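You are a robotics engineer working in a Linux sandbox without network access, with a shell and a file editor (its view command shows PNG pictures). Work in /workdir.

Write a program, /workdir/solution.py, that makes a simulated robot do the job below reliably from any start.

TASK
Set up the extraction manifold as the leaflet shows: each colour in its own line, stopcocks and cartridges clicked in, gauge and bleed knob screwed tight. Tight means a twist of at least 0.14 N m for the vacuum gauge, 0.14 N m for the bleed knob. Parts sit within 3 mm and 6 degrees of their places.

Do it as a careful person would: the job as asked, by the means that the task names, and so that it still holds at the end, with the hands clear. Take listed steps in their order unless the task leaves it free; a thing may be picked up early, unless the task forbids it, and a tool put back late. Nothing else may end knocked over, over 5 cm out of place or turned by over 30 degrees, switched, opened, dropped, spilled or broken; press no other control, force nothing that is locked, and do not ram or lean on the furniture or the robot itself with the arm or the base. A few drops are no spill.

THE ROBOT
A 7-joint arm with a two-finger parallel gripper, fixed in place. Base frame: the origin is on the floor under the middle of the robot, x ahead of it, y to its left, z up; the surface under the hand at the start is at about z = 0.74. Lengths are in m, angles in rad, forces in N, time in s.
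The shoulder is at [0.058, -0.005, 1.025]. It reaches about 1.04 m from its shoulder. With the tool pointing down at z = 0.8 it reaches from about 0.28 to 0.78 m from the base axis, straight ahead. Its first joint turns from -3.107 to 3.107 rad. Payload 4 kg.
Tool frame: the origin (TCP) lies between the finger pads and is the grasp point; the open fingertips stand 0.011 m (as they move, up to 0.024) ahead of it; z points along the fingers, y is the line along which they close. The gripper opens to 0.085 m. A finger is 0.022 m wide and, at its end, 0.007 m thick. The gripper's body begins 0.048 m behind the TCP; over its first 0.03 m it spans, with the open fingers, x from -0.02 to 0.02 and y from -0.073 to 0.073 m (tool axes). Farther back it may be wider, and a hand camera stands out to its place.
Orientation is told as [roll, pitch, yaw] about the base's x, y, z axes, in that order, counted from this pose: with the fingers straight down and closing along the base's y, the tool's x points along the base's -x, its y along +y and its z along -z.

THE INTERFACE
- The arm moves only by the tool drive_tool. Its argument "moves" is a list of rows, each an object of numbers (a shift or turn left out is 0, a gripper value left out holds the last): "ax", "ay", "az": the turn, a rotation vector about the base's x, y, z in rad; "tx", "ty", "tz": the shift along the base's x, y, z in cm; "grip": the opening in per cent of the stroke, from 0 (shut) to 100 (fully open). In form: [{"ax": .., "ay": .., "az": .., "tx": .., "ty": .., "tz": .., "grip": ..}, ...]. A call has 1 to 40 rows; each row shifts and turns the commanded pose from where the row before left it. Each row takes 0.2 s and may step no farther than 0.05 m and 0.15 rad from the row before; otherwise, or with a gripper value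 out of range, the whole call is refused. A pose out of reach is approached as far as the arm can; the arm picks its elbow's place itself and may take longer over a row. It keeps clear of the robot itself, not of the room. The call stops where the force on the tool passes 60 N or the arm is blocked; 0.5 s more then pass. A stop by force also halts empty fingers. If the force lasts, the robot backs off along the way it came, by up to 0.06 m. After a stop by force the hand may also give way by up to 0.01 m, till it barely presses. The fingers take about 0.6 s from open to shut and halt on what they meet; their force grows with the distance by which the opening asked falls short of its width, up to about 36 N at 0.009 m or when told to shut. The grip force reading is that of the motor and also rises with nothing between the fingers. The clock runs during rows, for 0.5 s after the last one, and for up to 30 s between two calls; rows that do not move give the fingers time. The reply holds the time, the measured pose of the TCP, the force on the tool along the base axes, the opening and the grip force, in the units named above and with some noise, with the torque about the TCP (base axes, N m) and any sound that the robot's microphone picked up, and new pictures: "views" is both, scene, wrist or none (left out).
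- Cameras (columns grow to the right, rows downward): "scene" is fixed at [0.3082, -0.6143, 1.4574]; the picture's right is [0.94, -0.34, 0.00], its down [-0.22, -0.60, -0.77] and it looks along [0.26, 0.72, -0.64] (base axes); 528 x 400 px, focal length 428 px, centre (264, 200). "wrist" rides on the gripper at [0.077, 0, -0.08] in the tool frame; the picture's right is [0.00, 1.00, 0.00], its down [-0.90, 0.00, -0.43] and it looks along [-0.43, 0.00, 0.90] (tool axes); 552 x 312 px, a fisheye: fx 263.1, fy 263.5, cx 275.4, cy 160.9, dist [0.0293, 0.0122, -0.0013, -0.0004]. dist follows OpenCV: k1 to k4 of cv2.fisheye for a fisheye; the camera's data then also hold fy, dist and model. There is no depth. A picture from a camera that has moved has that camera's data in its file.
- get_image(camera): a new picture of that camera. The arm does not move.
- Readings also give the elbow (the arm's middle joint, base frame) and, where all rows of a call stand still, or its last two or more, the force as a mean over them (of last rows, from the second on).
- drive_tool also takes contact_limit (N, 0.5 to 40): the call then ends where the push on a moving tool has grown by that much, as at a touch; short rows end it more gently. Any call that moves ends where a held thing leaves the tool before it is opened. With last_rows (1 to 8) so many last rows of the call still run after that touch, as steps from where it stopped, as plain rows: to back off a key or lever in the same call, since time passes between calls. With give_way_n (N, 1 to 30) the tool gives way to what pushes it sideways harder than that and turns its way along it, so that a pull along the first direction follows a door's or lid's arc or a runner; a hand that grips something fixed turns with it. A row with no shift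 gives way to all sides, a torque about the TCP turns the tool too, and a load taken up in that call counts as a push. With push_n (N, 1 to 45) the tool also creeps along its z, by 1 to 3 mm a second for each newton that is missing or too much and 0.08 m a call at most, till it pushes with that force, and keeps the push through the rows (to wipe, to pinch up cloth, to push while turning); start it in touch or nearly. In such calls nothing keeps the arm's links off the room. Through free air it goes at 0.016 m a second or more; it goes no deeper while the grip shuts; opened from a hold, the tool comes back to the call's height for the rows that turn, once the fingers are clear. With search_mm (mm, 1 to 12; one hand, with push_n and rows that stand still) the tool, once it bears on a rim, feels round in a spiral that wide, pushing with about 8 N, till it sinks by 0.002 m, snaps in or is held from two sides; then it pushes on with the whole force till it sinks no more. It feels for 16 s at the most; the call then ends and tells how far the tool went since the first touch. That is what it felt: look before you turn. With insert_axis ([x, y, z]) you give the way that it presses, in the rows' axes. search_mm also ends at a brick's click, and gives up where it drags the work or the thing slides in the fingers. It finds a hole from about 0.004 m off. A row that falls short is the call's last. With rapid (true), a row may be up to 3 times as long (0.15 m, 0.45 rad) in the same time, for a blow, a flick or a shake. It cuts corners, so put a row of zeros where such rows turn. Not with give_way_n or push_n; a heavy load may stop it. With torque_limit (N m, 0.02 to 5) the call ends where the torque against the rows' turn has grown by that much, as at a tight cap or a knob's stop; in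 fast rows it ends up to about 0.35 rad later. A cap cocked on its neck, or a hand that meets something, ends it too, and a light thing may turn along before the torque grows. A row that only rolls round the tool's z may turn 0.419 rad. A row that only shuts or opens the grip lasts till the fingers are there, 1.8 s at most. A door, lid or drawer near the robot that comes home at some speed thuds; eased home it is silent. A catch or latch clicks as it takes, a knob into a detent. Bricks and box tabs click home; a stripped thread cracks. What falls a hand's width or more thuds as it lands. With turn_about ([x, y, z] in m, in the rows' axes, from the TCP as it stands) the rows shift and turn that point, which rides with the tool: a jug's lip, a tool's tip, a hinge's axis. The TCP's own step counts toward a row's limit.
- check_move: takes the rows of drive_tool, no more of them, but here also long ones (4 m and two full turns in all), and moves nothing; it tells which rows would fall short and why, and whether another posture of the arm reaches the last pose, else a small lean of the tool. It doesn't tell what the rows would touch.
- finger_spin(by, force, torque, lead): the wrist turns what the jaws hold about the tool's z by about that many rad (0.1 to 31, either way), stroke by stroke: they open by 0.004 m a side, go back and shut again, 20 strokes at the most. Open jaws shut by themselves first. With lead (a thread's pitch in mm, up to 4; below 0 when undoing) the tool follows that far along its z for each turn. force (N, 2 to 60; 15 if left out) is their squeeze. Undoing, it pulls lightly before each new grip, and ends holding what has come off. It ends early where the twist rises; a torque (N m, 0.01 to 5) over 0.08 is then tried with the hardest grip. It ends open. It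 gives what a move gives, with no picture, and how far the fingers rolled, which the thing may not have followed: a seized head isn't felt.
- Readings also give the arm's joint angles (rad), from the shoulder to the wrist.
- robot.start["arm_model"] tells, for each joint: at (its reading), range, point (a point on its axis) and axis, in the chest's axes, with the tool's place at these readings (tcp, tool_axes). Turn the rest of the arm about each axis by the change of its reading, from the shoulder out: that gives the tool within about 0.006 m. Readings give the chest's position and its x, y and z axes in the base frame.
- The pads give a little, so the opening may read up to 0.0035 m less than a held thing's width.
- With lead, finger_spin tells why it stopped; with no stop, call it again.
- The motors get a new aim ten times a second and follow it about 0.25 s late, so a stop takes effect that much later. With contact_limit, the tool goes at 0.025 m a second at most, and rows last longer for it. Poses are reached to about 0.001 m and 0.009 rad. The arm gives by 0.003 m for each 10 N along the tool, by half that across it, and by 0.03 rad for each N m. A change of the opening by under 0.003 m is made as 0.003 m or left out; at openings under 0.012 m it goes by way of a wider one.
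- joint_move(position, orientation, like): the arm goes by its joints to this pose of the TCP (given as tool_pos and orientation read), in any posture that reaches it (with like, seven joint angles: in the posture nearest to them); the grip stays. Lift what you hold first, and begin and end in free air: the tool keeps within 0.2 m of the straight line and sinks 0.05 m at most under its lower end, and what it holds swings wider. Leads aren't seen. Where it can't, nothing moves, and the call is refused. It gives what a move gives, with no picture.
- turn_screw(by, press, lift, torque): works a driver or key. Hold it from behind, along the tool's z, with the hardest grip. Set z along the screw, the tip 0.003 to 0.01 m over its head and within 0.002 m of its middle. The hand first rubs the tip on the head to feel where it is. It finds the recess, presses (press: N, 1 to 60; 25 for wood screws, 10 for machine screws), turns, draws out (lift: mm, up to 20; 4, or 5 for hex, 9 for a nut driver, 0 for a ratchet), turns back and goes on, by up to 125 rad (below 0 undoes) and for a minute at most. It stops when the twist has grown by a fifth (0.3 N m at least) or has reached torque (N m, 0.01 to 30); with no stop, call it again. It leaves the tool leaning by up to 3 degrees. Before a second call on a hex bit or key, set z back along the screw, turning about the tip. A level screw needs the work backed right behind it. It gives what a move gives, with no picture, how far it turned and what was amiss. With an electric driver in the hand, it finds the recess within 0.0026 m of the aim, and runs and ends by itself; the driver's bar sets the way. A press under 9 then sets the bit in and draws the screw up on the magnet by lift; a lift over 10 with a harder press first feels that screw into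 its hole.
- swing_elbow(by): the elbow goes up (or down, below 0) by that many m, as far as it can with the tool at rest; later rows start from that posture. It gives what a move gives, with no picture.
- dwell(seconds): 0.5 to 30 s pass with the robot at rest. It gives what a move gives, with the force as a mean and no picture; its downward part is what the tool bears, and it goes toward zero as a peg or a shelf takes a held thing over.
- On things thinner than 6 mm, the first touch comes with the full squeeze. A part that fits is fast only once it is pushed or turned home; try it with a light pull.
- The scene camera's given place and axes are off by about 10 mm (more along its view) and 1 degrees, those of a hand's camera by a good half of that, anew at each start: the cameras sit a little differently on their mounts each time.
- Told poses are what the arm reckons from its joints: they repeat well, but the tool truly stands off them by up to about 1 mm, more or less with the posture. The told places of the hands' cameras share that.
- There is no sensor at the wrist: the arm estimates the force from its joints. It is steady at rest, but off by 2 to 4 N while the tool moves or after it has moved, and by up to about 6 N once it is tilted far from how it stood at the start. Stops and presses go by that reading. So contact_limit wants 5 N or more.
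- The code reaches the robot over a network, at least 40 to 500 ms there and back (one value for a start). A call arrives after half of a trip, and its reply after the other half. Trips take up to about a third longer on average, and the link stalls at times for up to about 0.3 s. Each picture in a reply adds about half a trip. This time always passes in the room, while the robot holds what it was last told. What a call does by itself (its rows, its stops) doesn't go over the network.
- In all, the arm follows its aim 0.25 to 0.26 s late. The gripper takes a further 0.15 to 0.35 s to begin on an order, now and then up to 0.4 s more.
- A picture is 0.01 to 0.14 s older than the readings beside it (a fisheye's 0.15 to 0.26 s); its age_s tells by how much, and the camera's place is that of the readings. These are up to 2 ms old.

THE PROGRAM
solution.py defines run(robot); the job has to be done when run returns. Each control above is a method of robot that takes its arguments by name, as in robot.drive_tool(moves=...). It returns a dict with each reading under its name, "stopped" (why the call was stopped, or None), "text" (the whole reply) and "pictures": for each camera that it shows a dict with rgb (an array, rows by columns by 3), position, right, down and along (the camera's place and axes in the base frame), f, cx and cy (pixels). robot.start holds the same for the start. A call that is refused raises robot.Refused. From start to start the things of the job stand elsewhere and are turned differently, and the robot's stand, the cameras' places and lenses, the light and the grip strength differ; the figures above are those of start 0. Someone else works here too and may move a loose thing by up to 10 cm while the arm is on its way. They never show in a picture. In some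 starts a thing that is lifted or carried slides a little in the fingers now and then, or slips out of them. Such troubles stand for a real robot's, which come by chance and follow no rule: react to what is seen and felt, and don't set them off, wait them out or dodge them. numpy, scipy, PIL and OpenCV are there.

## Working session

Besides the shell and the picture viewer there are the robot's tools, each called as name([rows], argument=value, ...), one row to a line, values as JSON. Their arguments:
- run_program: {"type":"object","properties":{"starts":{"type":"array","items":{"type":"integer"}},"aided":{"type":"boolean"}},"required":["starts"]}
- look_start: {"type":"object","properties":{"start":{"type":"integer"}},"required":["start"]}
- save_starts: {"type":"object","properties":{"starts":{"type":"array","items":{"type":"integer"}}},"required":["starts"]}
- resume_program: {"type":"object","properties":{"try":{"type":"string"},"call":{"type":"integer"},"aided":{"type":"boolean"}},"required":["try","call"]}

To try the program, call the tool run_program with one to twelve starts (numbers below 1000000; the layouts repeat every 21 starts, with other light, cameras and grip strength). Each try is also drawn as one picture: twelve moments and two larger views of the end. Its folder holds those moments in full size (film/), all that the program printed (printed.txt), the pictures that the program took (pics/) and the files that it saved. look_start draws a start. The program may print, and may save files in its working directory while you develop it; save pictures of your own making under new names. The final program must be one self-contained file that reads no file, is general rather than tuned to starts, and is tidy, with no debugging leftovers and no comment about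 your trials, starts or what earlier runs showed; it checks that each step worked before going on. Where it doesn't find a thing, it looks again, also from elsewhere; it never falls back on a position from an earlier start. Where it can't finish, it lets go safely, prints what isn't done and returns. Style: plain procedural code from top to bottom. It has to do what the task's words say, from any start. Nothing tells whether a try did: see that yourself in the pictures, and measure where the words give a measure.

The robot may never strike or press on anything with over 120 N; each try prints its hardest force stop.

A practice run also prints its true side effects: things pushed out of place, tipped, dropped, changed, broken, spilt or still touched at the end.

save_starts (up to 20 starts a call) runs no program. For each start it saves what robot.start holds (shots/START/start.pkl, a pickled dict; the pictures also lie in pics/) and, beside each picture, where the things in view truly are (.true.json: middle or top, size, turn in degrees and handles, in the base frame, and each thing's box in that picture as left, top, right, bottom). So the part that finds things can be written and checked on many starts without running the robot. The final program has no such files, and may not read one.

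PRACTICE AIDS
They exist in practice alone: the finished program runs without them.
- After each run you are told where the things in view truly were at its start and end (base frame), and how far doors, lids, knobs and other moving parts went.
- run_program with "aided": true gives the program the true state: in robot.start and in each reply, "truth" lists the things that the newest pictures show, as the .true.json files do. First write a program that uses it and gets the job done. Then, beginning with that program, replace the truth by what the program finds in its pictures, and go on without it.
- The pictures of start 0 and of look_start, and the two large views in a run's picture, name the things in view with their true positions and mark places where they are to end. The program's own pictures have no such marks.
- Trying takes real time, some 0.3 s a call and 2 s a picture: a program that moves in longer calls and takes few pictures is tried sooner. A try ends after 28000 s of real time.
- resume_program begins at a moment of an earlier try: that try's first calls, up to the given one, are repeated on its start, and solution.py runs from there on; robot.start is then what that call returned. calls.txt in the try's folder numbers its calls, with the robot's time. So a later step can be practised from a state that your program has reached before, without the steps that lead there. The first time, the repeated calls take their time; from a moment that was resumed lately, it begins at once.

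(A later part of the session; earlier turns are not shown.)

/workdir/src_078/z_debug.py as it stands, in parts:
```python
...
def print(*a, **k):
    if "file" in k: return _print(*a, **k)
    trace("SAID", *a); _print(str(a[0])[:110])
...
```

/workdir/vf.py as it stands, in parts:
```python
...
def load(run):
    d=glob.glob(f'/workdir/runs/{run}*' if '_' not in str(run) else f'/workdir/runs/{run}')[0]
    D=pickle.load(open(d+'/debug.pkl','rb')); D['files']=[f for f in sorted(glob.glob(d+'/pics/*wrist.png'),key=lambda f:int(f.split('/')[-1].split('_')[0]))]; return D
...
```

```bash
cd /workdir && sed -n 380,700p src/f_job.py
```

```text
    return True


def handle_contrast(picture, name, turns):
    """For each turn of a stopcock in its port: how much its lever's place stands out from what lies behind."""
    shape, home, eye = shape_of(*name), seat_of(name), picture["pose"][:3, 3]
    error = as_shown(("lid",), picture, home[:3, 3])[0] @ inverse(state["things"]["lid",])
    point, ticks = middle_of("stopcock", error @ home), np.arange(-0.021, 0.021, 0.00035)
    grid = point + np.stack(np.meshgrid(ticks, ticks), -1) @ np.linalg.svd([point - eye])[2][1:]
    layers, pixels, grid = picture["layers"], project(picture, grid).astype(np.float32), grid.reshape(-1, 3)
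    ink = cv2.remap(3 * layers[TINTED] - layers[DARK], pixels, None, cv2.INTER_LINEAR).ravel()
    scene = placed(joined([placed(picked(shape, BODY), home)] + others(name)), error)
    behind, depth = cast(in_front(scene, eye, grid), eye, grid)
    for piece in np.unique(behind):
        ink[behind == piece] -= np.median(ink[behind == piece]) + 0.2
    sights = (cast(placed(picked(shape, HANDLE), error @ home @ pose(yaw=turn)), eye, grid) for turn in turns)
    return np.array([ink[(piece == 1) & (reach < depth)].sum() for piece, reach in sights])


def handle_turn(name):
    """How far the handle of a stopcock in its port is turned from the front.

    It shows best from behind it on either side, against the white lid; so the looks are repeated
    if it is found far from where it was expected.
    """
    things, point = state["things"], middle_of("stopcock", seat_of(name))
    for _ in range(3):
        expected = yaw_of(things[name])
        behind = expected - np.pi / 2 - np.arctan2(point[1], point[0])
        pictures, turn = [look_at(point, 0.15, behind + side, -0.1) for side in (1.1, -1.1)], 0
        recheck(("lid",), pictures[1], point)
        for turns in (np.arange(-np.pi, np.pi, 0.1), np.arange(-0.15, 0.151, 0.015)):
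            turn += turns[sum(handle_contrast(picture, name, turn + turns) for picture in pictures).argmax()]
        things[name] = seat_of(name) @ pose(yaw=turn)
        trace_fit("handle", name, things[name], 1, pictures, seat_of(name))  #DBG
        if abs(wrap(yaw_of(things[name]) - expected)) < 0.35:
            break
    return wrap(turn)


def click_stopcock(name):
    """Turns a stopcock that stands loose in its port till its handle faces the front, and clicks it in.

    It is held by two of its hub's eight flats, as it would roll in any other grip.
    """
    part, shape = PARTS["stopcock"], obstacles(name)

    def above(yaw):
        return seat_of(name) @ pose(z=part.level, yaw=yaw) @ DOWN @ pose(z=-fingertip(part.width))

    def sweep(yaw):
        return posture(above(yaw))[6] - posture(above(yaw + turn))[6]

    for attempt in range(6):
        turn = handle_turn(name)
        _, flat = best_of([(ease(above(yaw)) + ease(above(yaw + turn)) - 0.2 * abs(sweep(yaw)), yaw) for yaw in FLATS],
                          lambda yaw: crowding(above(yaw + turn), part.width + 0.011, shape))
        if flat is None:
            raise Stuck("there is no room to turn it")
        jaws(part.width + 0.011)
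        travel(raised(above(flat + turn), 0.025))
        arrived(move(above(flat + turn), step=0.005, contact_limit=8), above(flat + turn), 0.003)
        jaws(0)
        state.update(held=name, hold=inverse(state["tool"]) @ state["things"][name])
        move(*[above(flat + turn + share * sweep(flat)) for share in (0.25, 0.5, 0.75) if abs(turn) > 0.5], above(flat))
        if abs(turn) < 0.06 + 0.02 * attempt and clicks():
            state["held"], state["things"][name] = None, raised(seat_of(name), -0.001)
            return
        let_go()
    raise Stuck("it doesn't click in")


def screw_tight(name):
    """Screws the held part down till the twist is well over what is asked.

    If it binds early or never gets tight, it is turned back to start anew, and put back if it comes off by that.
    """
    part = PARTS[name[0]]
    state["held"], rolled, thread = None, 0, (part.height - 0.0805) / 0.00125 * 2 * np.pi
    for _ in range(16):
        reply = call("finger_spin", by=12, force=20, torque=0.2, lead=1.25)
        trace_reply("spin", reply)  #DBG
        rolled += abs(reply["fingers rolled"])
        tight = "rose to the torque" in (reply["stopped"] or "")
        if tight and rolled > 0.6 * thread:
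            state["things"][name] = raised(seat_of(name), 0.0805 - part.height)
            return
        if tight or rolled > 2 * thread:
            reply = call("finger_spin", by=-min(rolled + 2, 15), force=20, torque=0.3, lead=-1.25)
            trace_reply("undo", reply)  #DBG
            rolled = max(rolled - abs(reply["fingers rolled"]), 0)
            if state["gap"] < part.width + 0.003:
                state["held"] = name
                state["on"].pop(name)
                break
    raise Stuck("its thread doesn't take")


def sits(name):
    """Whether a look shows a loose part in its place. What it shows is kept."""
    point = middle_of(name[0], seat_of(name))
    for yaw in (np.pi, 2.0, -2.0):
        picture = look_at(point, 0.17 if name[0] in HEIGHT else 0.23, yaw, 0.1)
        recheck((PARTS[name[0]].host,), picture, point)
        home = seat_of(name)
        spreads = (0.001, 0.001, 0.001, 0.003, 0.003, 0.02)
        T, met = fit(shape_of(*name), home, [picture], spreads, pose(*point), others(name))
        trace_fit("sits", name, T, share_of(met), [picture], home)  #DBG
        if share_of(met) > SEEN and apart(T, home) < 0.003:
            state["things"][name] = raised(T, home[2, 3] - T[2, 3])
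            return True
    return False


def install(name):
    """Brings a part to its place and makes it fast; starts over where that goes wrong.

    A click or the twist tells that a part is fast. The others get a look.
    """
    kind, reason = name[0], "there is no hold from which to set it in"
    for attempt in range(9):
        try:
            if attempt and choose_grip(name) is None:
                make_room(name)
            if kind not in HEIGHT:
                locate((PARTS[kind].host,))
            if take(name):
                put_down(spare_place(name, []))
                continue
            set_in(name)
            if kind == "stopcock":
                let_go()
                click_stopcock(name)
            if kind in STUDS:
                screw_tight(name)
            let_go()
            if kind in ("stopcock", "cartridge", *STUDS) or sits(name):
                return
            state["fallen"].add(name)
            raise Stuck("it doesn't sit in its place")
        except Stuck as trouble:
            reason = trouble
            print(f"Trouble with the {called(name)}: {trouble}.")
            trace("TROUBLE", name, trouble)  #DBG
            unload()
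            seated = name in state["on"]
            if seated and kind in STUDS or not seated and isinstance(trouble, Lost):
                break
            state["on"].pop(name, None)
    raise Stuck(f"{called(name)}: {reason}")


# ---------------------------------------------------------------- bringing the chamber within reach

def beyond_reach(T):
    """How far the studs or ports of a chamber at T lie beyond where the hand works upright."""
    studs, ports = (np.hypot(*apply(T, points).T[:2]).max() for points in
                    ([(x, y, 0) for x, y in STUDS.values()], [(x, 0, 0) for x in LINES]))
    return max(studs - 0.745, ports - 0.72)


def workable(T, ignored, margin):
    """Whether a chamber at T, once built up, would leave the hand room at its studs and at the parts near it."""
    name, things = ("chamber",), state["things"]
    shape = grown(obstacles(name, *ignored), margin)
    if any(crowding(T @ pose(x, y, 0.115, yaw) @ DOWN, 0.06, shape) > 0.3
           for x, y in STUDS.values() for yaw in TURNS[::3]):
        return False

    def trouble(part, shape):
        ways = [(-way.drawback, way) for way in grips(part[0], things[part]) if ease(way.tool, 0.06) > -np.inf]
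        return -best_of(ways, lambda way: max(tightness(way, shape) - 0.5, 0))[0]

    for part in [part for part in STEPS if part not in ignored]:
        top = {"stopcock": 0.16, "cartridge": 0.22, "cup": 0.255}.get(part[0], 0.12)
        added = [box(-.112, .112, -.048, .048, .101, .12, PLAIN), box(-.087, .087, -.015, .015, .11, top, PLAIN),
                 box(.14, .18, -.05, .052, .08, .11, PLAIN)]
        built = placed(joined([shape_of(*name), solids(added)]), T)
        if distances(built, things[part][None, :3, 3], 0.13)[0] < 0.12:
            shape = obstacles(name, part, *STEPS[:STEPS.index(part)], *ignored)
            if not margin: trace("   trouble", part, trouble(part, joined([shape, grown(built, margin)])), trouble(part, shape))  #DBG
            if trouble(part, joined([shape, grown(built, margin)])) > max(trouble(part, shape) + 0.4, 0.9):
                return False
    return True


def footprint():
    """Points just over the table under all of the chamber, in its frame."""
    return outside_of(("chamber",))[::3] * [1, 1, 0, 0] + [0, 0, 0.01, 0]


def slide_path(ignored):
    """The shortest way over the table to a place where the chamber is easy to work on; None if there is none."""
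    name = ("chamber",)
    start, shape, body, foot = state["things"][name], obstacles(name, *ignored), outside_of(name)[::3], footprint()
    standing = picked(shape, shape[0][:, 2, 3] > TABLE)
    least = min(clearance(body, start, standing) - 0.002, 0.008)
    farthest = max(np.hypot(*start[:2, 3]) + 0.005, 0.785)

    def place(cell):
        return pose(0.02 * cell[0], 0.02 * cell[1]) @ start @ pose(yaw=0.12 * cell[2])

    queue, seen = [(0, [(0, 0, 0)])], set()
    while queue:
        cost, cells = heapq.heappop(queue)
        if cells[-1] in seen or max(map(abs, cells[-1])) > 14:
            continue
        seen.add(cells[-1])
        T = place(cells[-1])
        graspable = np.hypot(*T[:2, 3]) < farthest and beyond_reach(T) < beyond_reach(start) + 0.03
        room = clearance(body, T, standing) if graspable else -1
        if room < least:
            continue
        if beyond_reach(T) < -0.015 and clearance(foot, T, standing) > 0.015 and workable(T, ignored, 0.006):
            return [place(cell) for cell in cells]
        for step in itertools.product((-1, 0, 1), repeat=3):
            cell = tuple(a + b for a, b in zip(cells[-1], step))
            if cell not in seen:
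                heapq.heappush(queue, (cost + np.linalg.norm(step) * (1 + 0.02 / max(room, 0.004)), cells + [cell]))
    return None


def make_way(path):
    """Puts aside the loose part that is most in the chamber's way."""
    swept = np.concatenate([apply(T, footprint()[:, :3]) for T in path[1:] or path])
    name, _ = nearest(movable_parts(), swept)
    trace("make way", name, len(path), path[-1][:2, 3], yaw_of(path[-1]))  #DBG
    put_aside(name, [placed(solids([box(-0.125, 0.19, -0.065, 0.08, 0, 0.11, PLAIN)]), T) for T in path])


def wall_grip(path):
    """The hold on one of the chamber's long walls that can follow the path farthest, and that much of the path."""
    shape, options = obstacles(("chamber",)), []
    for x, side, yaw, lean in itertools.product((0.02, -0.02, -0.05), (-1, 1), (0, np.pi), (0, 0.2, 0.4)):
        hold = pose(x, side * 0.0405, 0.082, yaw, lean) @ DOWN @ pose(z=-fingertip(0.008))
        way = list(itertools.takewhile(
            lambda T: ease(T @ hold, 0.05) > -np.inf and crowding(T @ hold, 0.028, shape) < 1, path))
        if len(way) > 1:
            options.append((len(way) / 3 + min(ease(T @ hold, 0.05) for T in way) + 5 * x, hold, way))
    if not options:
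        raise Stuck("there is no room to take hold of it")
    return max(options, key=lambda option: option[0])[1:]


def slide(hold, path):
    """Slides the empty chamber along the path, with the hand bearing some of its weight."""
    name = ("chamber",)
    trace("slide", len(path), path[0][:2, 3], yaw_of(path[0]), path[-1][:2, 3], yaw_of(path[-1]), hold[:3, 3])  #DBG
    jaws(0.028)
    travel(raised(path[0] @ hold, 0.045))
    if share_of(recheck(name, photograph(), path[0][:3, 3])) < 0.2:
        raise Stuck("it isn't where it was")
    arrived(move(path[0] @ hold, step=0.005, contact_limit=8), path[0] @ hold, 0.003)
    jaws(0)
    if 0.005 < state["gap"] < 0.012:
        move(*[raised(T @ hold, 0.005) for T in path], path[-1] @ hold, step=0.005, contact_limit=25)
        trace_reply("slid", DBG["reply"])  #DBG
        moved = state["tool"] @ inverse(hold)
        state["things"][name] = pose(*moved[:2, 3], TABLE, yaw_of(moved))
    let_go()


def bring_chamber():
    """Slides the chamber to a better place if it stands too far out or shuts a part in.

    Parts near it that need a second hold are put aside now, while it can still make way for them.
    """
    name, things, reason = ("chamber",), state["things"], "it doesn't come within reach"
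    for _ in range(12):
        try:
            locate(name)
            if beyond_reach(things[name]) < 0 and workable(things[name], [], 0):
                near = [part for part in movable_parts() if from_chamber(things[part]) < 0.1]
                awkward = [part for part in near if choose_grip(part)[2]]
                if not awkward:
                    return
                trace("make room early", awkward)  #DBG
                put_aside(awkward[0], [])
                continue
            path = slide_path([])
            if path is not None:
                slide(*wall_grip(path))
                continue
            path = slide_path(movable_parts())
            if path is None:
                break
            make_way(path)
        except Stuck as trouble:
            reason = trouble
            print(f"Trouble while placing the chamber: {trouble}.")
            trace("TROUBLE", name, trouble)  #DBG
            unload()
    if beyond_reach(things[name]) > 0.03:
        raise Stuck(f"chamber: {reason}")


# ---------------------------------------------------------------- the job

def run(robot):
    state.update(robot=robot, things={}, on={}, fallen=set(), missed=collections.Counter(), held=None,
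                 mount=np.eye(4), gain=None, room=[box(0.2, 1.2, -1, 1, 0.6, TABLE - 0.008, PLAIN)])
    note(robot.start)
    steps = list(STEPS)
    try:
        survey()
        trace_step([("chamber",)])  #DBG
        bring_chamber()
        while steps:
            trace_step(steps)  #DBG
            install(steps[0])
            steps.pop(0)
        steps = [("cup", line) for line in range(4) if not sits(("cup", line))]
        while steps:
            state["on"].pop(steps[0])
            install(steps[0])
            steps.pop(0)
        print("The manifold is set up.")
    except (Stuck, robot.Refused) as trouble:
        print(f"Stopped at: {trouble}. Not done: {', '.join(map(called, steps))}.")
        unload()
    move(*ascent(state["tool"], max(state["tool"][2, 3] + 0.03, 1.15)))
```

```bash
cd /workdir && cat src/d_motion.py; cat src/z_debug.py; cat exp.py; cat build.py
```

```text
# ---------------------------------------------------------------- the arm

DOWN = np.diag([-1.0, 1, -1, 1])
SHOULDER = np.array([0.06, 0, 1.0248])
UPPER_ARM, FOREARM, WRIST_TO_TCP = 0.4207, 0.3144, 0.3095
LIMITS = np.array([3.05, 2.2, 3.05, 2.53, 3.05, 2.04, 3.05])

# What the program knows; filled by run().
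#   robot, tool, gap, joints    the robot and its last readings
#   mount, gain                 the hand camera's error on its mount, and the gains that undo its colour cast
#   room, end, area, litter     the furniture, the table's left end, its usable part, and spots of other things on it
#   things, on                  each thing's pose by its name, and what it stands in or on
#   fallen, missed              the parts that may rest in any way, and the grips that were tried in vain
#   held, hold, grasped         the part in the hand, and its pose in the tool's frame, now and when it was taken
#   origin, rest                where that part was taken from, and how it is to be put aside
state = {}


def posture(T):
    """Joint angles that put the tool at T with the elbow up, and with the wrist bent down if that suits."""
    wrist = T[:3, 3] - WRIST_TO_TCP * T[:3, 2] - SHOULDER
    bend = np.arccos(np.clip((wrist @ wrist - UPPER_ARM ** 2 - FOREARM ** 2) / (2 * UPPER_ARM * FOREARM), -1, 1))
    turn = np.arctan2(wrist[1], wrist[0])
    lean = (np.arctan2(np.hypot(*wrist[:2]), wrist[2])
            - np.arctan2(FOREARM * np.sin(bend), UPPER_ARM + FOREARM * np.cos(bend)))
    M = inverse(pose(yaw=turn, pitch=lean + bend)) @ T @ pose(yaw=np.pi)
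    twist, nod, roll = -np.arctan2(M[1, 2], M[0, 2]), np.arccos(np.clip(M[2, 2], -1, 1)), -np.arctan2(M[2, 1], -M[2, 0])
    both = (np.array([turn, lean, 0, bend, twist, nod, roll]),
            np.array([turn, lean, 0, bend, wrap(twist + np.pi), -nod, wrap(roll + np.pi)]))
    return max(both, key=lambda joints: min(leeway(joints), 0.15) - 0.01 * (abs(joints[4]) + (joints[5] < 0)))


def leeway(joints):
    """How far the joints are from their limits and the elbow from straight."""
    return min((LIMITS - abs(joints)).min(), joints[3] - 0.2)


def tool_at(joints):
    """The tool's pose at these joint angles."""
    elbow = pose(*SHOULDER, *joints[:2]) @ pose(z=UPPER_ARM, yaw=-joints[2], pitch=joints[3])
    wrist = elbow @ pose(z=FOREARM, yaw=-joints[4], pitch=joints[5])
    return wrist @ pose(z=WRIST_TO_TCP, yaw=np.pi - joints[6])


def within_reach(T):
    """T, drawn in toward the robot as far as the arm's length and the wrist's bend need."""
    wrist = T[:3, 3] - WRIST_TO_TCP * T[:3, 2] - SHOULDER
    out = np.hypot(*wrist[:2])
    most = min(np.sqrt(max(0.729 ** 2 - wrist[2] ** 2, 0)), out)
    for allowed in most - np.arange(0, 0.2, 0.01):
        drawn = pose(*wrist[:2] * (allowed / out - 1)) @ T
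        if abs(posture(drawn)[5]) < LIMITS[5] - 0.04:
            break
    return drawn


def note(reply):
    """Takes over a reply's readings. A part that has slipped out is first sought at the nearer end of its way."""
    tool = pose(*reply["tool_pos"])
    tool[:3, :3] = Rotation.from_euler("xyz", reply["orientation"]).as_matrix()
    state.update(tool=tool @ DOWN, gap=reply["finger_gap"], joints=np.array(reply["joint angles"]))
    name, things = state["held"], state["things"]
    if name and ("left the tool" in (reply["stopped"] or "") or state["gap"] < PARTS[name[0]].width - 0.003):
        things[name] = min(state["origin"], seat_of(name), key=lambda T: apart(T, things[name]))
        state["fallen"].add(name)
        state["missed"].clear()
        state["held"] = None
        raise Stuck("it slipped out of the fingers")
    if name:
        things[name] = state["tool"] @ state["hold"]
    return reply


def call(control, **arguments):
    return note(getattr(state["robot"], control)(**arguments))


def move(*goals, step=0.04, gap=None, **options):
    """Drives the tool in straight lines through the goals."""
    rows, here = [], state["tool"]
    for goal in goals:
        change = np.r_[goal[:3, 3] - here[:3, 3], unscrew(goal @ inverse(here))[3:]]
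        count = int(max(1, np.ceil(np.linalg.norm(change[:3]) / step), np.ceil(np.linalg.norm(change[3:]) / 0.14)))
        change = change * [100, 100, 100, 1, 1, 1] / count
        rows += [dict(zip(("tx", "ty", "tz", "ax", "ay", "az"), change.tolist())) for _ in range(count)]
        here = goal
    if gap is not None:
        rows[0]["grip"] = min(100 * gap / OPEN, 100)
    for first in range(0, len(rows), 40):
        reply = call("drive_tool", moves=rows[first:first + 40], **options)
        if reply["stopped"]:
            break
    return reply


def jaws(gap):
    """Drives the fingers to this opening. A part that rolls between them ends the call before they are there."""
    for _ in range(3):
        reply = call("drive_tool", moves=[{"grip": float(np.clip(100 * gap / OPEN, 0, 100))}])
        if "left the tool" not in (reply["stopped"] or ""):
            break


def photograph():
    """A picture from the hand camera, with the arm at rest."""
    raw = call("drive_tool", moves=[{}], views="wrist")["pictures"]["wrist"]
    picture = develop(raw, state["tool"], state["gap"], state["gain"])
    if state["gain"] is None:
        state["gain"] = picture["gain"]
    picture["pose"] = picture["told"] @ state["mount"]
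    trace_picture(picture)  #DBG
    return picture


# ---------------------------------------------------------------- keeping clear

def called(name):
    return name[0] if len(name) == 1 else f"{name[0]} of the {COLOURS[name[1]]} line"


def others(*names):
    """The shapes of all known things but these, where they are."""
    return [placed(shape_of(*name), T) for name, T in state["things"].items() if name not in names]


def obstacles(*names):
    """One shape of the room and all things but these, without what is only printed on them."""
    shape = joined(others(*names) + [solids(state["room"])])
    return picked(shape, shape[1].min(1) > 0.0003)


@functools.lru_cache(None)
def outside_of(name, spacing=0.012):
    """Points all over a thing, in its own frame, without margins."""
    return np.insert(np.concatenate([surface(*piece[:3], spacing) for piece in zip(*shape_of(*name))]), 3, 0, axis=1)


def laden_hand():
    """The hand as it is, with what it holds."""
    body = hand(round(state["gap"], 3))
    if state["held"]:
        body = np.r_[body, np.insert(apply(state["hold"], outside_of(state["held"])[:, :3]), 3, 0, axis=1)]
    return body


def clearance(body, T, shape):
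    """The least distance between the shape and the body's points, if the body is at T."""
    return (distances(shape, apply(T, body[:, :3])) - body[:, 3]).min()


def ease(T, rise=0.03):
    """How well the arm can work at T and a little above: about 0.5 at best, minus infinity if not at all.

    A wrist that is bent up can only be brought round by a wide swing.
    """
    joints, above = posture(T), posture(raised(T, rise))
    room, bent_up = min(leeway(joints), leeway(above)), min(joints[5], above[5]) < 0
    if room < 0.05 or T[2, 2] > -0.55:
        return -np.inf
    lean, stiff_wrist = np.arccos(min(-T[2, 2], 1)), max(0.3 - abs(joints[5]), 0)
    return 0.5 * min(room / 0.45, 1) - 0.6 * lean - 0.02 * abs(joints[6]) - stiff_wrist - 3.5 * bent_up


def crowding(T, gap, shape, back=UP):
    """How tight it is for the hand to come to T, at last from this direction: 0 to 1, infinity if it would touch."""
    least = 0.015
    for offset in (0 * back, 0.012 * back, 0.03 * back, 0.06 * back, 0.06 * back + 0.04 * UP):
        least = min(least, clearance(hand(round(gap, 3)), pose(*offset) @ T, shape))
        if least < 0.001:
            return np.inf
    return 1 - np.sqrt(least / 0.015)


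def best_of(options, loss):
    """Of the options (merit, item), the one whose merit is highest after its item's loss."""
    best = (-np.inf, None)
    for merit, item in sorted(options, key=lambda option: -option[0]):
        if merit > best[0]:
            best = max(best, (merit - loss(item), item), key=lambda option: option[0])
    return best


def ascent(T, level):
    """Poses from T up to a level, drawing in where the arm can't reach."""
    rise = level - T[2, 3]
    return [within_reach(raised(T, height)) for height in np.linspace(0, rise, int(np.ceil(rise / 0.035)) + 1)[1:]] \
        if rise > 0.002 else []


def cluttered(shape, height):
    """The shape, and whatever thing of this height may have been put on the table unseen."""
    return joined([shape, solids([box(0.2, 1.2, -1, 1, 0.6, TABLE + height, PLAIN)])])


def travel(goal):
    """Takes the hand, with what it holds, up, across and down to the goal."""
    body, shape, start = laden_hand(), obstacles(state["held"]), state["tool"]
    wanted = min(clearance(body, start, shape), clearance(body, goal, shape), 0.02) - 0.002
    if abs(posture(goal) - posture(start)).max() < 0.35 and abs(posture(goal) - state["joints"]).max() < 0.7 and all(
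            clearance(body, start @ screw(share * unscrew(inverse(start) @ goal)), shape) > wanted
            for share in np.linspace(0, 1, 8)):
        return follow([goal])
    routes, avoided = [], cluttered(shape, min(0.03 + apart(start, goal) / 2, 0.1))
    for level in np.arange(min(start[2, 3], goal[2, 3]), 1.2, 0.025):
        up, down = ascent(start, level), ascent(goal, level)
        first, last = ([start] + up)[-1], ([goal] + down)[-1]
        begin = state["joints"] + (posture(first) - posture(start)) * [1, 1, 0, 1, 0, 0, 0]
        begin[5] -= np.cos(begin[4]) * (begin - state["joints"])[[1, 3]].sum()
        error = first[:3, 3] - tool_at(begin)[:3, 3]
        across = [(pose(*(1 - share) * error) @ tool_at(joints), joints)
                  for share, joints in zip(np.linspace(0, 1, 21), np.linspace(begin, posture(last), 21))]
        margin = min([clearance(body, T, avoided) - 0.022 for T, _ in across]
                     + [clearance(body, T, shape) - min(wanted, 0.002) for T in up + down])
        routes.append((min(margin, 0), -level, up, across, down))
        if margin >= 0:
            break
    _, _, up, across, down = max(routes, key=lambda route: route[:2])
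    trace_route(routes)  #DBG
    if up:
        follow(up)
        if abs(state["joints"] - across[0][1]).max() > 0.3:
            trace("   REPLAN", state["joints"], across[0][1])  #DBG
            return travel(goal)
    swing(across)
    if down:
        follow(down[-2::-1] + [goal])


def low_way(goal):
    """Poses straight toward the goal, no higher than they need be, for as long as the arm keeps its posture."""
    body, shape, start = laden_hand(), cluttered(obstacles(state["held"]), 0.07), state["tool"]
    way, before = [start], state["joints"]
    for share, joints in zip(np.linspace(0, 1, 21), np.linspace(before, posture(goal), 21)):
        T = tool_at(joints)
        T[:3, 3] = *start[:2, 3] + share * (goal - start)[:2, 3], way[-1][2, 3]
        while T[2, 3] < 1.15 and clearance(body, T, shape) < 0.022:
            T = raised(T, 0.01)
        steps = ascent(way[-1], T[2, 3]) + [T]
        postures = np.array([before] + [posture(step) for step in steps])
        if T[2, 3] >= 1.15 or min(map(leeway, postures[1:])) < 0.03 or abs(np.diff(postures, axis=0)).max() > 0.5:
            break
        way, before = way + steps, postures[-1]
    return way[1:]


def carry(goal):
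    """Takes the held part to the goal, low for most of the way, so that it can't fall far."""
    way = low_way(goal) if apart(state["tool"], goal) > 0.1 else []
    trace("   LOW", len(way), way[-1][:3, 3] - goal[:3, 3] if way else "")  #DBG
    if way:
        move(*way)
    travel(goal)


def swing(way):
    """Goes by the joints along a way of poses with their joint angles; in halves where that is refused."""
    reply, half = by_joints(*way[-1]), len(way) // 2
    if reply or len(way) == 2:
        return arrived(reply or move(way[-1][0]), way[-1][0])
    swing(way[:half + 1])
    swing(way[half:])


def by_joints(goal, joints):
    """The reply to a move by the joints; None if it is refused."""
    orientation = Rotation.from_matrix((goal @ DOWN)[:3, :3]).as_euler("xyz")
    try:
        return call("joint_move", position=goal[:3, 3].tolist(), orientation=orientation.tolist(), like=joints.tolist())
    except state["robot"].Refused:
        trace("   REFUSED", state["tool"][:3, 3], state["joints"], goal[:3, 3], joints, repr(str(sys.exc_info()[1])[:400]))  #DBG
        return None


def follow(path):
    """Drives along a free path. Where the arm falls short, it tries short steps, and then its joints."""
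    goal, reply = path[-1], move(*path)
    if apart(state["tool"], goal) > 0.01 and not reply["stopped"]:
        trace("   SHORT1", state["tool"][:3, 3] * 100, goal[:3, 3] * 100, goal[:3, 2], state["joints"], posture(goal), repr(reply["text"][250:400]))  #DBG
        reply = move(goal, step=0.01)
    if apart(state["tool"], goal) > 0.01 and not reply["stopped"]:
        trace("   SHORT2", state["tool"][:3, 3] * 100, state["joints"], repr(reply["text"][250:400]))  #DBG
        reply = by_joints(goal, posture(goal)) or reply
    arrived(reply, goal)


def arrived(reply, goal, within=0.01):
    if apart(state["tool"], goal) > within:
        trace("   SHORT", state["tool"][:3, 3] * 100, goal[:3, 3] * 100, goal[:3, 2], state["joints"], posture(goal), repr(reply["text"][250:400]))  #DBG
        raise Stuck(f"the arm stopped short ({reply['stopped'] or 'out of reach'})")


def view_pose(point, distance, yaw, lean):
    """The tool's pose from which the camera looks at the point."""
    return pose(*point, yaw, lean) @ DOWN @ pose(*-(CAMERA + distance * SIGHT))


def overhead(x, y):
    """A picture straight down from high over the table."""
    travel(within_reach(view_pose((x, y, TABLE), 0.4, np.pi, 0.447)))
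    return photograph()


def look_at(point, distance, yaw=np.pi, lean=0.0):
    """A picture of the point from about that distance and lean, the yaw counted from the point's bearing."""
    body, shape, options = laden_hand(), obstacles(state["held"]), []
    for more, turn, tip in itertools.product((0, 0.03, 0.07, 0.12), (0, -0.3, 0.3, -0.8, 0.8), (0, 0.3, 0.6)):
        T = within_reach(view_pose(point, distance + more, np.arctan2(point[1], point[0]) + yaw + turn, lean + tip))
        off = np.linalg.norm(np.cross(point - apply(T, CAMERA), T[:3, :3] @ SIGHT))
        folded = max(posture(T)[3] - 2.25, 0)
        options.append((min(ease(T, 0), -1) - 10 * (more + off) - abs(turn) - tip - 5 * folded, T))
    _, T = best_of(options, lambda T: 0 if clearance(body, T, shape) > 0.025 else np.inf)
    if T is None:
        return overhead(*point[:2])
    travel(T)
    return photograph()


# ---- development only
import sys, pickle, time, traceback, base64
np.set_printoptions(precision=2, suppress=True, linewidth=200)
DBG = dict(calls=0, pics=0, clock=0, truth=[], fits=[], snaps={}, t0=time.process_time())
LOG = open("log.txt", "w")
def fmt(a): return f"{a:.3f}" if isinstance(a, (float, np.floating)) else str(a)
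def short(name): return name[0] + (str(name[1]) if len(name) > 1 else "")
def trace(tag, *args): print(f"[{DBG['calls']} {DBG['clock']:.0f}s cpu{time.process_time() - DBG['t0']:.0f}] {tag}", *map(fmt, args), file=LOG, flush=True)
_note = note
def note(reply):
    DBG["clock"] = reply["clock"]; DBG["truth"] = reply.get("truth") or DBG["truth"]; DBG["reply"] = reply
    if "heard" in reply["text"]: trace("   HEARD", [l for l in reply["text"].split("\n") if "heard" in l])
    if reply["stopped"] and "as much as was asked" not in reply["stopped"] and "torque asked" not in reply["stopped"]: trace("   STOP", reply["stopped"][:150], reply["ft_force"])
    return _note(reply)
def call(control, **arguments):
    reply = getattr(state["robot"], control)(**arguments)
    DBG["calls"] += 1
    return note(reply)
def trace_picture(p):
    DBG["pics"] += 1; p["id"] = DBG["pics"]; p["gap"] = state["gap"]; p["tool"] = state["tool"]; p["truth"] = DBG["reply"].get("truth", [])
def trace_route(routes):
    m = max(r[0] for r in routes)
    if m < 0: trace("   ROUTE margin", m)
TN = {"chamber": "vacuum chamber", "carrier": "carrier", "lid": "lid", "tube": "collection", "cartridge": "cartridge", "stopcock": "stopcock", "cup": "cup"}
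def truth_error(name, T, truth):
    mid = apply(T, {"chamber": [.0315, .01, .054], "stopcock": [0, -.0035, .0175], "carrier": [0, 0, .043], "lid": [0, 0, .0205]}.get(name[0], [0, 0, HEIGHT.get(name[0], 0) / 2]))
    c = [t for t in truth if TN.get(name[0], "?") in t["name"]]
    if not c: return ""
    t = min(c, key=lambda t: np.linalg.norm(mid - t["centre"]))
    if np.linalg.norm(mid - t["centre"]) > .025: return "T:none"
    s = "T:" + ",".join("%.1f" % v for v in (mid - t["centre"]) * 1000)
    if name[0] in ("chamber", "carrier", "lid", "stopcock"):
        s += " %.1fdeg" % np.degrees(wrap((yaw_of(T) if stands(T) else heading_of(T) + np.pi / 2) - np.radians(t["yaw"])))
    return s + (" tilt%d" % t["tilt"] if t["tilt"] else "")
def trace_fit(tag, name, T, share, pictures, ref=None):
    ref = state["things"].get(name) if ref is None else ref
    if T is None: return trace("  " + tag, short(name), "none")
    d = "" if ref is None else "d " + ",".join("%.1f" % v for v in (T[:3, 3] - ref[:3, 3]) * 1000) + " r " + ",".join("%.1f" % v for v in np.degrees(unscrew(T @ inverse(ref))[3:]))
    ps = best_views(pictures, middle_of(name[0], T), 3) or pictures
    if tag == "seek": d += " at %.3f %.3f %.3f %d%s" % (*T[:3, 3], np.degrees(heading_of(T)), "" if stands(T) else " lying")
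    trace("  " + tag, "#%d" % len(DBG["fits"]), short(name), "%.2f" % share, d, truth_error(name, T, ps[0]["truth"]) if ps else "")
    DBG["fits"].append(dict(tag=tag, name=name, T=T, share=share, ref=ref, things=dict(state["things"]), truth=ps[0]["truth"] if ps else [], pics=[(p["id"], p["gap"], p["pose"], p["tool"]) for p in ps]))
def trace_near(name, way):
    for o, T in state["things"].items():
        if o == name or o[0] not in PARTS or o in state["on"]: continue
        c = min(clearance(hand(round(way.width + .011, 3)), pose(*off) @ way.tool, placed(shape_of(*o), T)) for off in (0 * way.back, .012 * way.back, .03 * way.back, .06 * way.back))
        if c < 0.012: trace("   NEAR", short(name), short(o), c * 1000, "stands" if stands(T) else "lies", truth_error(o, T, DBG["truth"]), way.tool[:3, 3], way.tool[:3, 2])
def trace_grasp(name, way): trace_near(name, way); trace("  grasp", short(name), "gap %.4f" % state["gap"], "force", DBG["reply"]["grip_force"], "off", (state["tool"][:3, 3] - way.tool[:3, 3]) * 1000)
def trace_seat(name, left, reply): trace("  seat", short(name), "left %.1f" % (left * 1000), "F", reply["ft_force"], "touch" if reply["stopped"] else "free")
def trace_reply(tag, r): trace("  " + tag, r["tool_pos"], r["ft_force"], r["finger_gap"], r.get("fingers rolled", ""), (r["stopped"] or "")[:60])
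def trace_step(steps):
    trace("STEP", short(steps[0]))
    DBG["snaps"][DBG["calls"]] = pickle.dumps((list(steps), {k: v for k, v in state.items() if k != "robot"}))
_run = run
_print = print
def print(*a, **k):
    if "file" in k: return _print(*a, **k)
    trace("SAID", *a); _print(str(a[0])[:110])
def run(robot):
    try: _run(robot)
    except Exception: trace("CRASH", traceback.format_exc()); print(traceback.format_exc()[-300:])
    finally:
        pickle.dump(dict(fits=DBG["fits"], snaps=DBG["snaps"]), open("debug.pkl", "wb")); trace("END pics", DBG["pics"])
# exp.py RUN_startS SNAPCALL file.py : dev library + that snapshot + an experiment's run body (or, with no file, the job from that step on)
import sys,glob,pickle,base64,subprocess
subprocess.run(['python3','build.py'])
D=pickle.load(open(f'/workdir/runs/{sys.argv[1]}/debug.pkl','rb'))
if len(sys.argv)<3: print({c:pickle.loads(s)[0][0] for c,s in D['snaps'].items()}); sys.exit()
import zlib
s=open('solution.py').read()+f"\nimport zlib\nSNAP={base64.b64encode(zlib.compress(D['snaps'][int(sys.argv[2])]))!r}\n"
s+='''
def _run(robot):
    steps,s=pickle.loads(zlib.decompress(base64.b64decode(SNAP))); state.update(fallen=set(),missed=collections.Counter(),litter=np.zeros((0,2))); state.update(s,robot=robot); note(robot.start); DBG["calls"]=%d
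    experiment(steps)
'''%int(sys.argv[2])
s+=open(sys.argv[3]).read()
open('solution.py','w').write(s); compile(s,'s','exec')
import sys,glob
final='final' in sys.argv
out=''
for f in sorted(glob.glob('/workdir/src/*.py')):
    if final and 'debug' in f: continue
    out+=''.join(l for l in open(f) if not(final and '#DBG' in l))
open('/workdir/solution.py','w').write(out); compile(out,'s','exec'); print(len(out.split('\n')),'lines')
```

```bash
cd /workdir && ls; ls shots | head -50; ls runs/079_start7015 | head; python3 - <<'E'
import json,glob
for f in sorted(glob.glob('shots/1/pics/*.true.json')):
    print(f)
    d=json.load(open(f))
    for t in (d if isinstance(d,list) else d.get('things',d)):
        print(t)
E
```

```text
ba0.py
bench.py
build.py
cam.py
ch12.npy
crop.py
dev.py
dry.py
dry2.py
dry3.py
dry_a.txt
dry_b.txt
dry_c.txt
dry_d.txt
e1.py
ed.py
endv.py
ex.py
exp.py
lay.py
lay2.py
layouts.pkl
lg.py
lib0.py
lib1.py
m1.py
m2.py
m3.py
m4.py
m5.py
meas.py
mont.py
mos.py
mount12.npy
pa.py
par.sh
pb.py
pc.py
pd.py
pics
plan.py
runs
seq.py
shots
solution.py
solution_final_070.py
solution_final_078.py
src
src_030
src_034
src_037
src_038
src_042
src_050
src_064
src_065
src_070
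src_070b
src_078
start0
stub.py
stub2.py
sv.py
t1.py
t10.py
t11.py
t12.py
t13.py
t14.py
t15.py
t16.py
t17.py
t18.py
t19.py
t2.py
t20.py
t21.py
t22.py
t23.py
t24.py
t25.py
t26.py
t27.py
t28.py
t29.py
t3.py
t30.py
t31.py
t32.py
t33.py
t34.py
t35.py
t36.py
t37.py
t38.py
t39.py
t4.py
t40.py
t41.py
t42.py
t43.py
t44.py
t45.py
t46.py
t47.py
t48.py
t49.py
t5.py
t50.py
t51.py
t52.py
t53.py
t54.py
t55.py
t56.py
t57.py
t58.py
t59.py
t6.py
t60.py
t61.py
t62.py
t63.py
t64.py
t65.py
t66.py
t67.py
t68.py
t69.py
t7.py
t8.py
t9.py
t_a.txt
t_b.txt
tight.py
tr.sh
tr2.sh
tune.py
v
vf.py
x1.py
x2.py
x3.py
x4.py
zoom.py
0
1
10
11
12
13
14
15
16
17
18
19
2
2000
2001
2002
2003
2004
2005
2006
2007
2008
2009
2010
2011
2012
2013
2014
2016
2017
2018
2019
2020
2021
2022
2023
2024
2025
2026
2027
2028
2029
2030
2031
2032
2033
2034
2035
2037
2038
calls.txt
film
film.png
pics
printed.txt
solution.py
shots/1/pics/000_scene.true.json
{'name': 'glass vacuum chamber', 'centre': [0.625, 0.134, 0.794], 'size': [0.279, 0.118, 0.108], 'yaw': 93.0, 'tilt': 0, 'foot_top_z': [0.74, 0.848], 'box': [210, 161, 332, 260]}
{'name': 'tube carrier', 'centre': [0.423, 0.336, 0.783], 'size': [0.197, 0.069, 0.086], 'yaw': 97.0, 'tilt': 0, 'foot_top_z': [0.74, 0.826], 'box': [108, 182, 183, 240]}
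{'name': 'chamber lid', 'centre': [0.414, 0.141, 0.76], 'size': [0.224, 0.096, 0.041], 'yaw': 16.0, 'tilt': 0, 'foot_top_z': [0.74, 0.781], 'box': [130, 220, 237, 300]}
{'name': 'collection tube', 'centre': [0.671, 0.412, 0.784], 'size': [0.016, 0.016, 0.08], 'yaw': -79.0, 'tilt': 0, 'foot_top_z': [0.744, 0.824], 'box': [210, 139, 217, 155]}
{'name': 'sample cup', 'centre': [0.43, -0.087, 0.764], 'size': [0.029, 0.029, 0.048], 'yaw': 36.0, 'tilt': 0, 'foot_top_z': [0.74, 0.788], 'box': [253, 298, 270, 325]}
{'name': 'collection tube', 'centre': [0.653, 0.502, 0.784], 'size': [0.016, 0.016, 0.08], 'yaw': -79.0, 'tilt': 0, 'foot_top_z': [0.744, 0.824], 'box': [186, 128, 193, 147]}
{'name': 'sample cup', 'centre': [0.516, -0.172, 0.764], 'size': [0.029, 0.029, 0.048], 'yaw': 167.0, 'tilt': 0, 'foot_top_z': [0.74, 0.788], 'box': [321, 304, 339, 331]}
{'name': 'collection tube', 'centre': [0.68, 0.367, 0.784], 'size': [0.016, 0.016, 0.08], 'yaw': -79.0, 'tilt': 0, 'foot_top_z': [0.744, 0.824], 'box': [223, 144, 230, 164]}
{'name': 'sample cup', 'centre': [0.638, -0.277, 0.764], 'size': [0.029, 0.029, 0.048], 'yaw': -160.0, 'tilt': 0, 'foot_top_z': [0.74, 0.788], 'box': [413, 307, 433, 334]}
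{'name': 'collection tube', 'centre': [0.662, 0.457, 0.784], 'size': [0.016, 0.016, 0.08], 'yaw': -79.0, 'tilt': 0, 'foot_top_z': [0.744, 0.824], 'box': [198, 133, 205, 152]}
{'name': 'sample cup', 'centre': [0.598, -0.373, 0.764], 'size': [0.029, 0.029, 0.048], 'yaw': 24.0, 'tilt': 0, 'foot_top_z': [0.74, 0.788], 'box': [445, 352, 468, 381]}
{'name': 'stopcock', 'centre': [0.659, -0.029, 0.746], 'size': [0.014, 0.021, 0.035], 'yaw': 47.0, 'tilt': 90, 'foot_top_z': [0.736, 0.756], 'box': [321, 250, 338, 258]}
{'name': 'sorbent cartridge', 'centre': [0.633, 0.358, 0.779], 'size': [0.016, 0.016, 0.07], 'yaw': -79.0, 'tilt': 0, 'foot_top_z': [0.744, 0.814], 'box': [210, 155, 217, 172]}
{'name': 'stopcock', 'centre': [0.534, -0.096, 0.746], 'size': [0.014, 0.021, 0.035], 'yaw': 26.0, 'tilt': 90, 'foot_top_z': [0.737, 0.755], 'box': [298, 294, 317, 305]}
{'name': 'sorbent cartridge', 'centre': [0.624, 0.403, 0.779], 'size': [0.016, 0.016, 0.07], 'yaw': -79.0, 'tilt': 0, 'foot_top_z': [0.744, 0.814], 'box': [197, 149, 204, 165]}
{'name': 'stopcock', 'centre': [0.439, -0.002, 0.746], 'size': [0.014, 0.021, 0.035], 'yaw': -59.0, 'tilt': 90, 'foot_top_z': [0.736, 0.756], 'box': [229, 285, 244, 300]}
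shots/1/pics/000_wrist.true.json
{'name': 'glass vacuum chamber', 'centre': [0.625, 0.134, 0.794], 'size': [0.279, 0.118, 0.108], 'yaw': 93.0, 'tilt': 0, 'foot_top_z': [0.74, 0.848], 'box': [305, 155, 449, 227]}
{'name': 'tube carrier', 'centre': [0.423, 0.336, 0.783], 'size': [0.197, 0.069, 0.086], 'yaw': 97.0, 'tilt': 0, 'foot_top_z': [0.74, 0.826], 'box': [424, 54, 515, 111]}
{'name': 'chamber lid', 'centre': [0.414, 0.141, 0.76], 'size': [0.224, 0.096, 0.041], 'yaw': 16.0, 'tilt': 0, 'foot_top_z': [0.74, 0.781], 'box': [349, -2, 420, 134]}
{'name': 'collection tube', 'centre': [0.671, 0.412, 0.784], 'size': [0.016, 0.016, 0.08], 'yaw': -79.0, 'tilt': 0, 'foot_top_z': [0.744, 0.824], 'box': [470, 190, 489, 208]}
{'name': 'sample cup', 'centre': [0.43, -0.087, 0.764], 'size': [0.029, 0.029, 0.048], 'yaw': 36.0, 'tilt': 0, 'foot_top_z': [0.74, 0.788], 'box': [252, 66, 272, 86]}
{'name': 'collection tube', 'centre': [0.653, 0.502, 0.784], 'size': [0.016, 0.016, 0.08], 'yaw': -79.0, 'tilt': 0, 'foot_top_z': [0.744, 0.824], 'box': [498, 181, 516, 200]}
{'name': 'sample cup', 'centre': [0.516, -0.172, 0.764], 'size': [0.029, 0.029, 0.048], 'yaw': 167.0, 'tilt': 0, 'foot_top_z': [0.74, 0.788], 'box': [206, 114, 225, 135]}
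{'name': 'collection tube', 'centre': [0.68, 0.367, 0.784], 'size': [0.016, 0.016, 0.08], 'yaw': -79.0, 'tilt': 0, 'foot_top_z': [0.744, 0.824], 'box': [455, 194, 473, 214]}
{'name': 'sample cup', 'centre': [0.638, -0.277, 0.764], 'size': [0.029, 0.029, 0.048], 'yaw': -160.0, 'tilt': 0, 'foot_top_z': [0.74, 0.788], 'box': [162, 174, 181, 193]}
{'name': 'collection tube', 'centre': [0.662, 0.457, 0.784], 'size': [0.016, 0.016, 0.08], 'yaw': -79.0, 'tilt': 0, 'foot_top_z': [0.744, 0.824], 'box': [484, 185, 503, 204]}
{'name': 'sample cup', 'centre': [0.598, -0.373, 0.764], 'size': [0.029, 0.029, 0.048], 'yaw': 24.0, 'tilt': 0, 'foot_top_z': [0.74, 0.788], 'box': [119, 156, 137, 175]}
{'name': 'stopcock', 'centre': [0.659, -0.029, 0.746], 'size': [0.014, 0.021, 0.035], 'yaw': 47.0, 'tilt': 90, 'foot_top_z': [0.736, 0.756], 'box': [284, 180, 299, 193]}
{'name': 'sorbent cartridge', 'centre': [0.633, 0.358, 0.779], 'size': [0.016, 0.016, 0.07], 'yaw': -79.0, 'tilt': 0, 'foot_top_z': [0.744, 0.814], 'box': [458, 176, 475, 193]}
{'name': 'stopcock', 'centre': [0.534, -0.096, 0.746], 'size': [0.014, 0.021, 0.035], 'yaw': 26.0, 'tilt': 90, 'foot_top_z': [0.737, 0.755], 'box': [248, 122, 267, 135]}
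{'name': 'sorbent cartridge', 'centre': [0.624, 0.403, 0.779], 'size': [0.016, 0.016, 0.07], 'yaw': -79.0, 'tilt': 0, 'foot_top_z': [0.744, 0.814], 'box': [474, 173, 490, 189]}
{'name': 'stopcock', 'centre': [0.439, -0.002, 0.746], 'size': [0.014, 0.021, 0.035], 'yaw': -59.0, 'tilt': 90, 'foot_top_z': [0.736, 0.756], 'box': [304, 67, 319, 87]}
```

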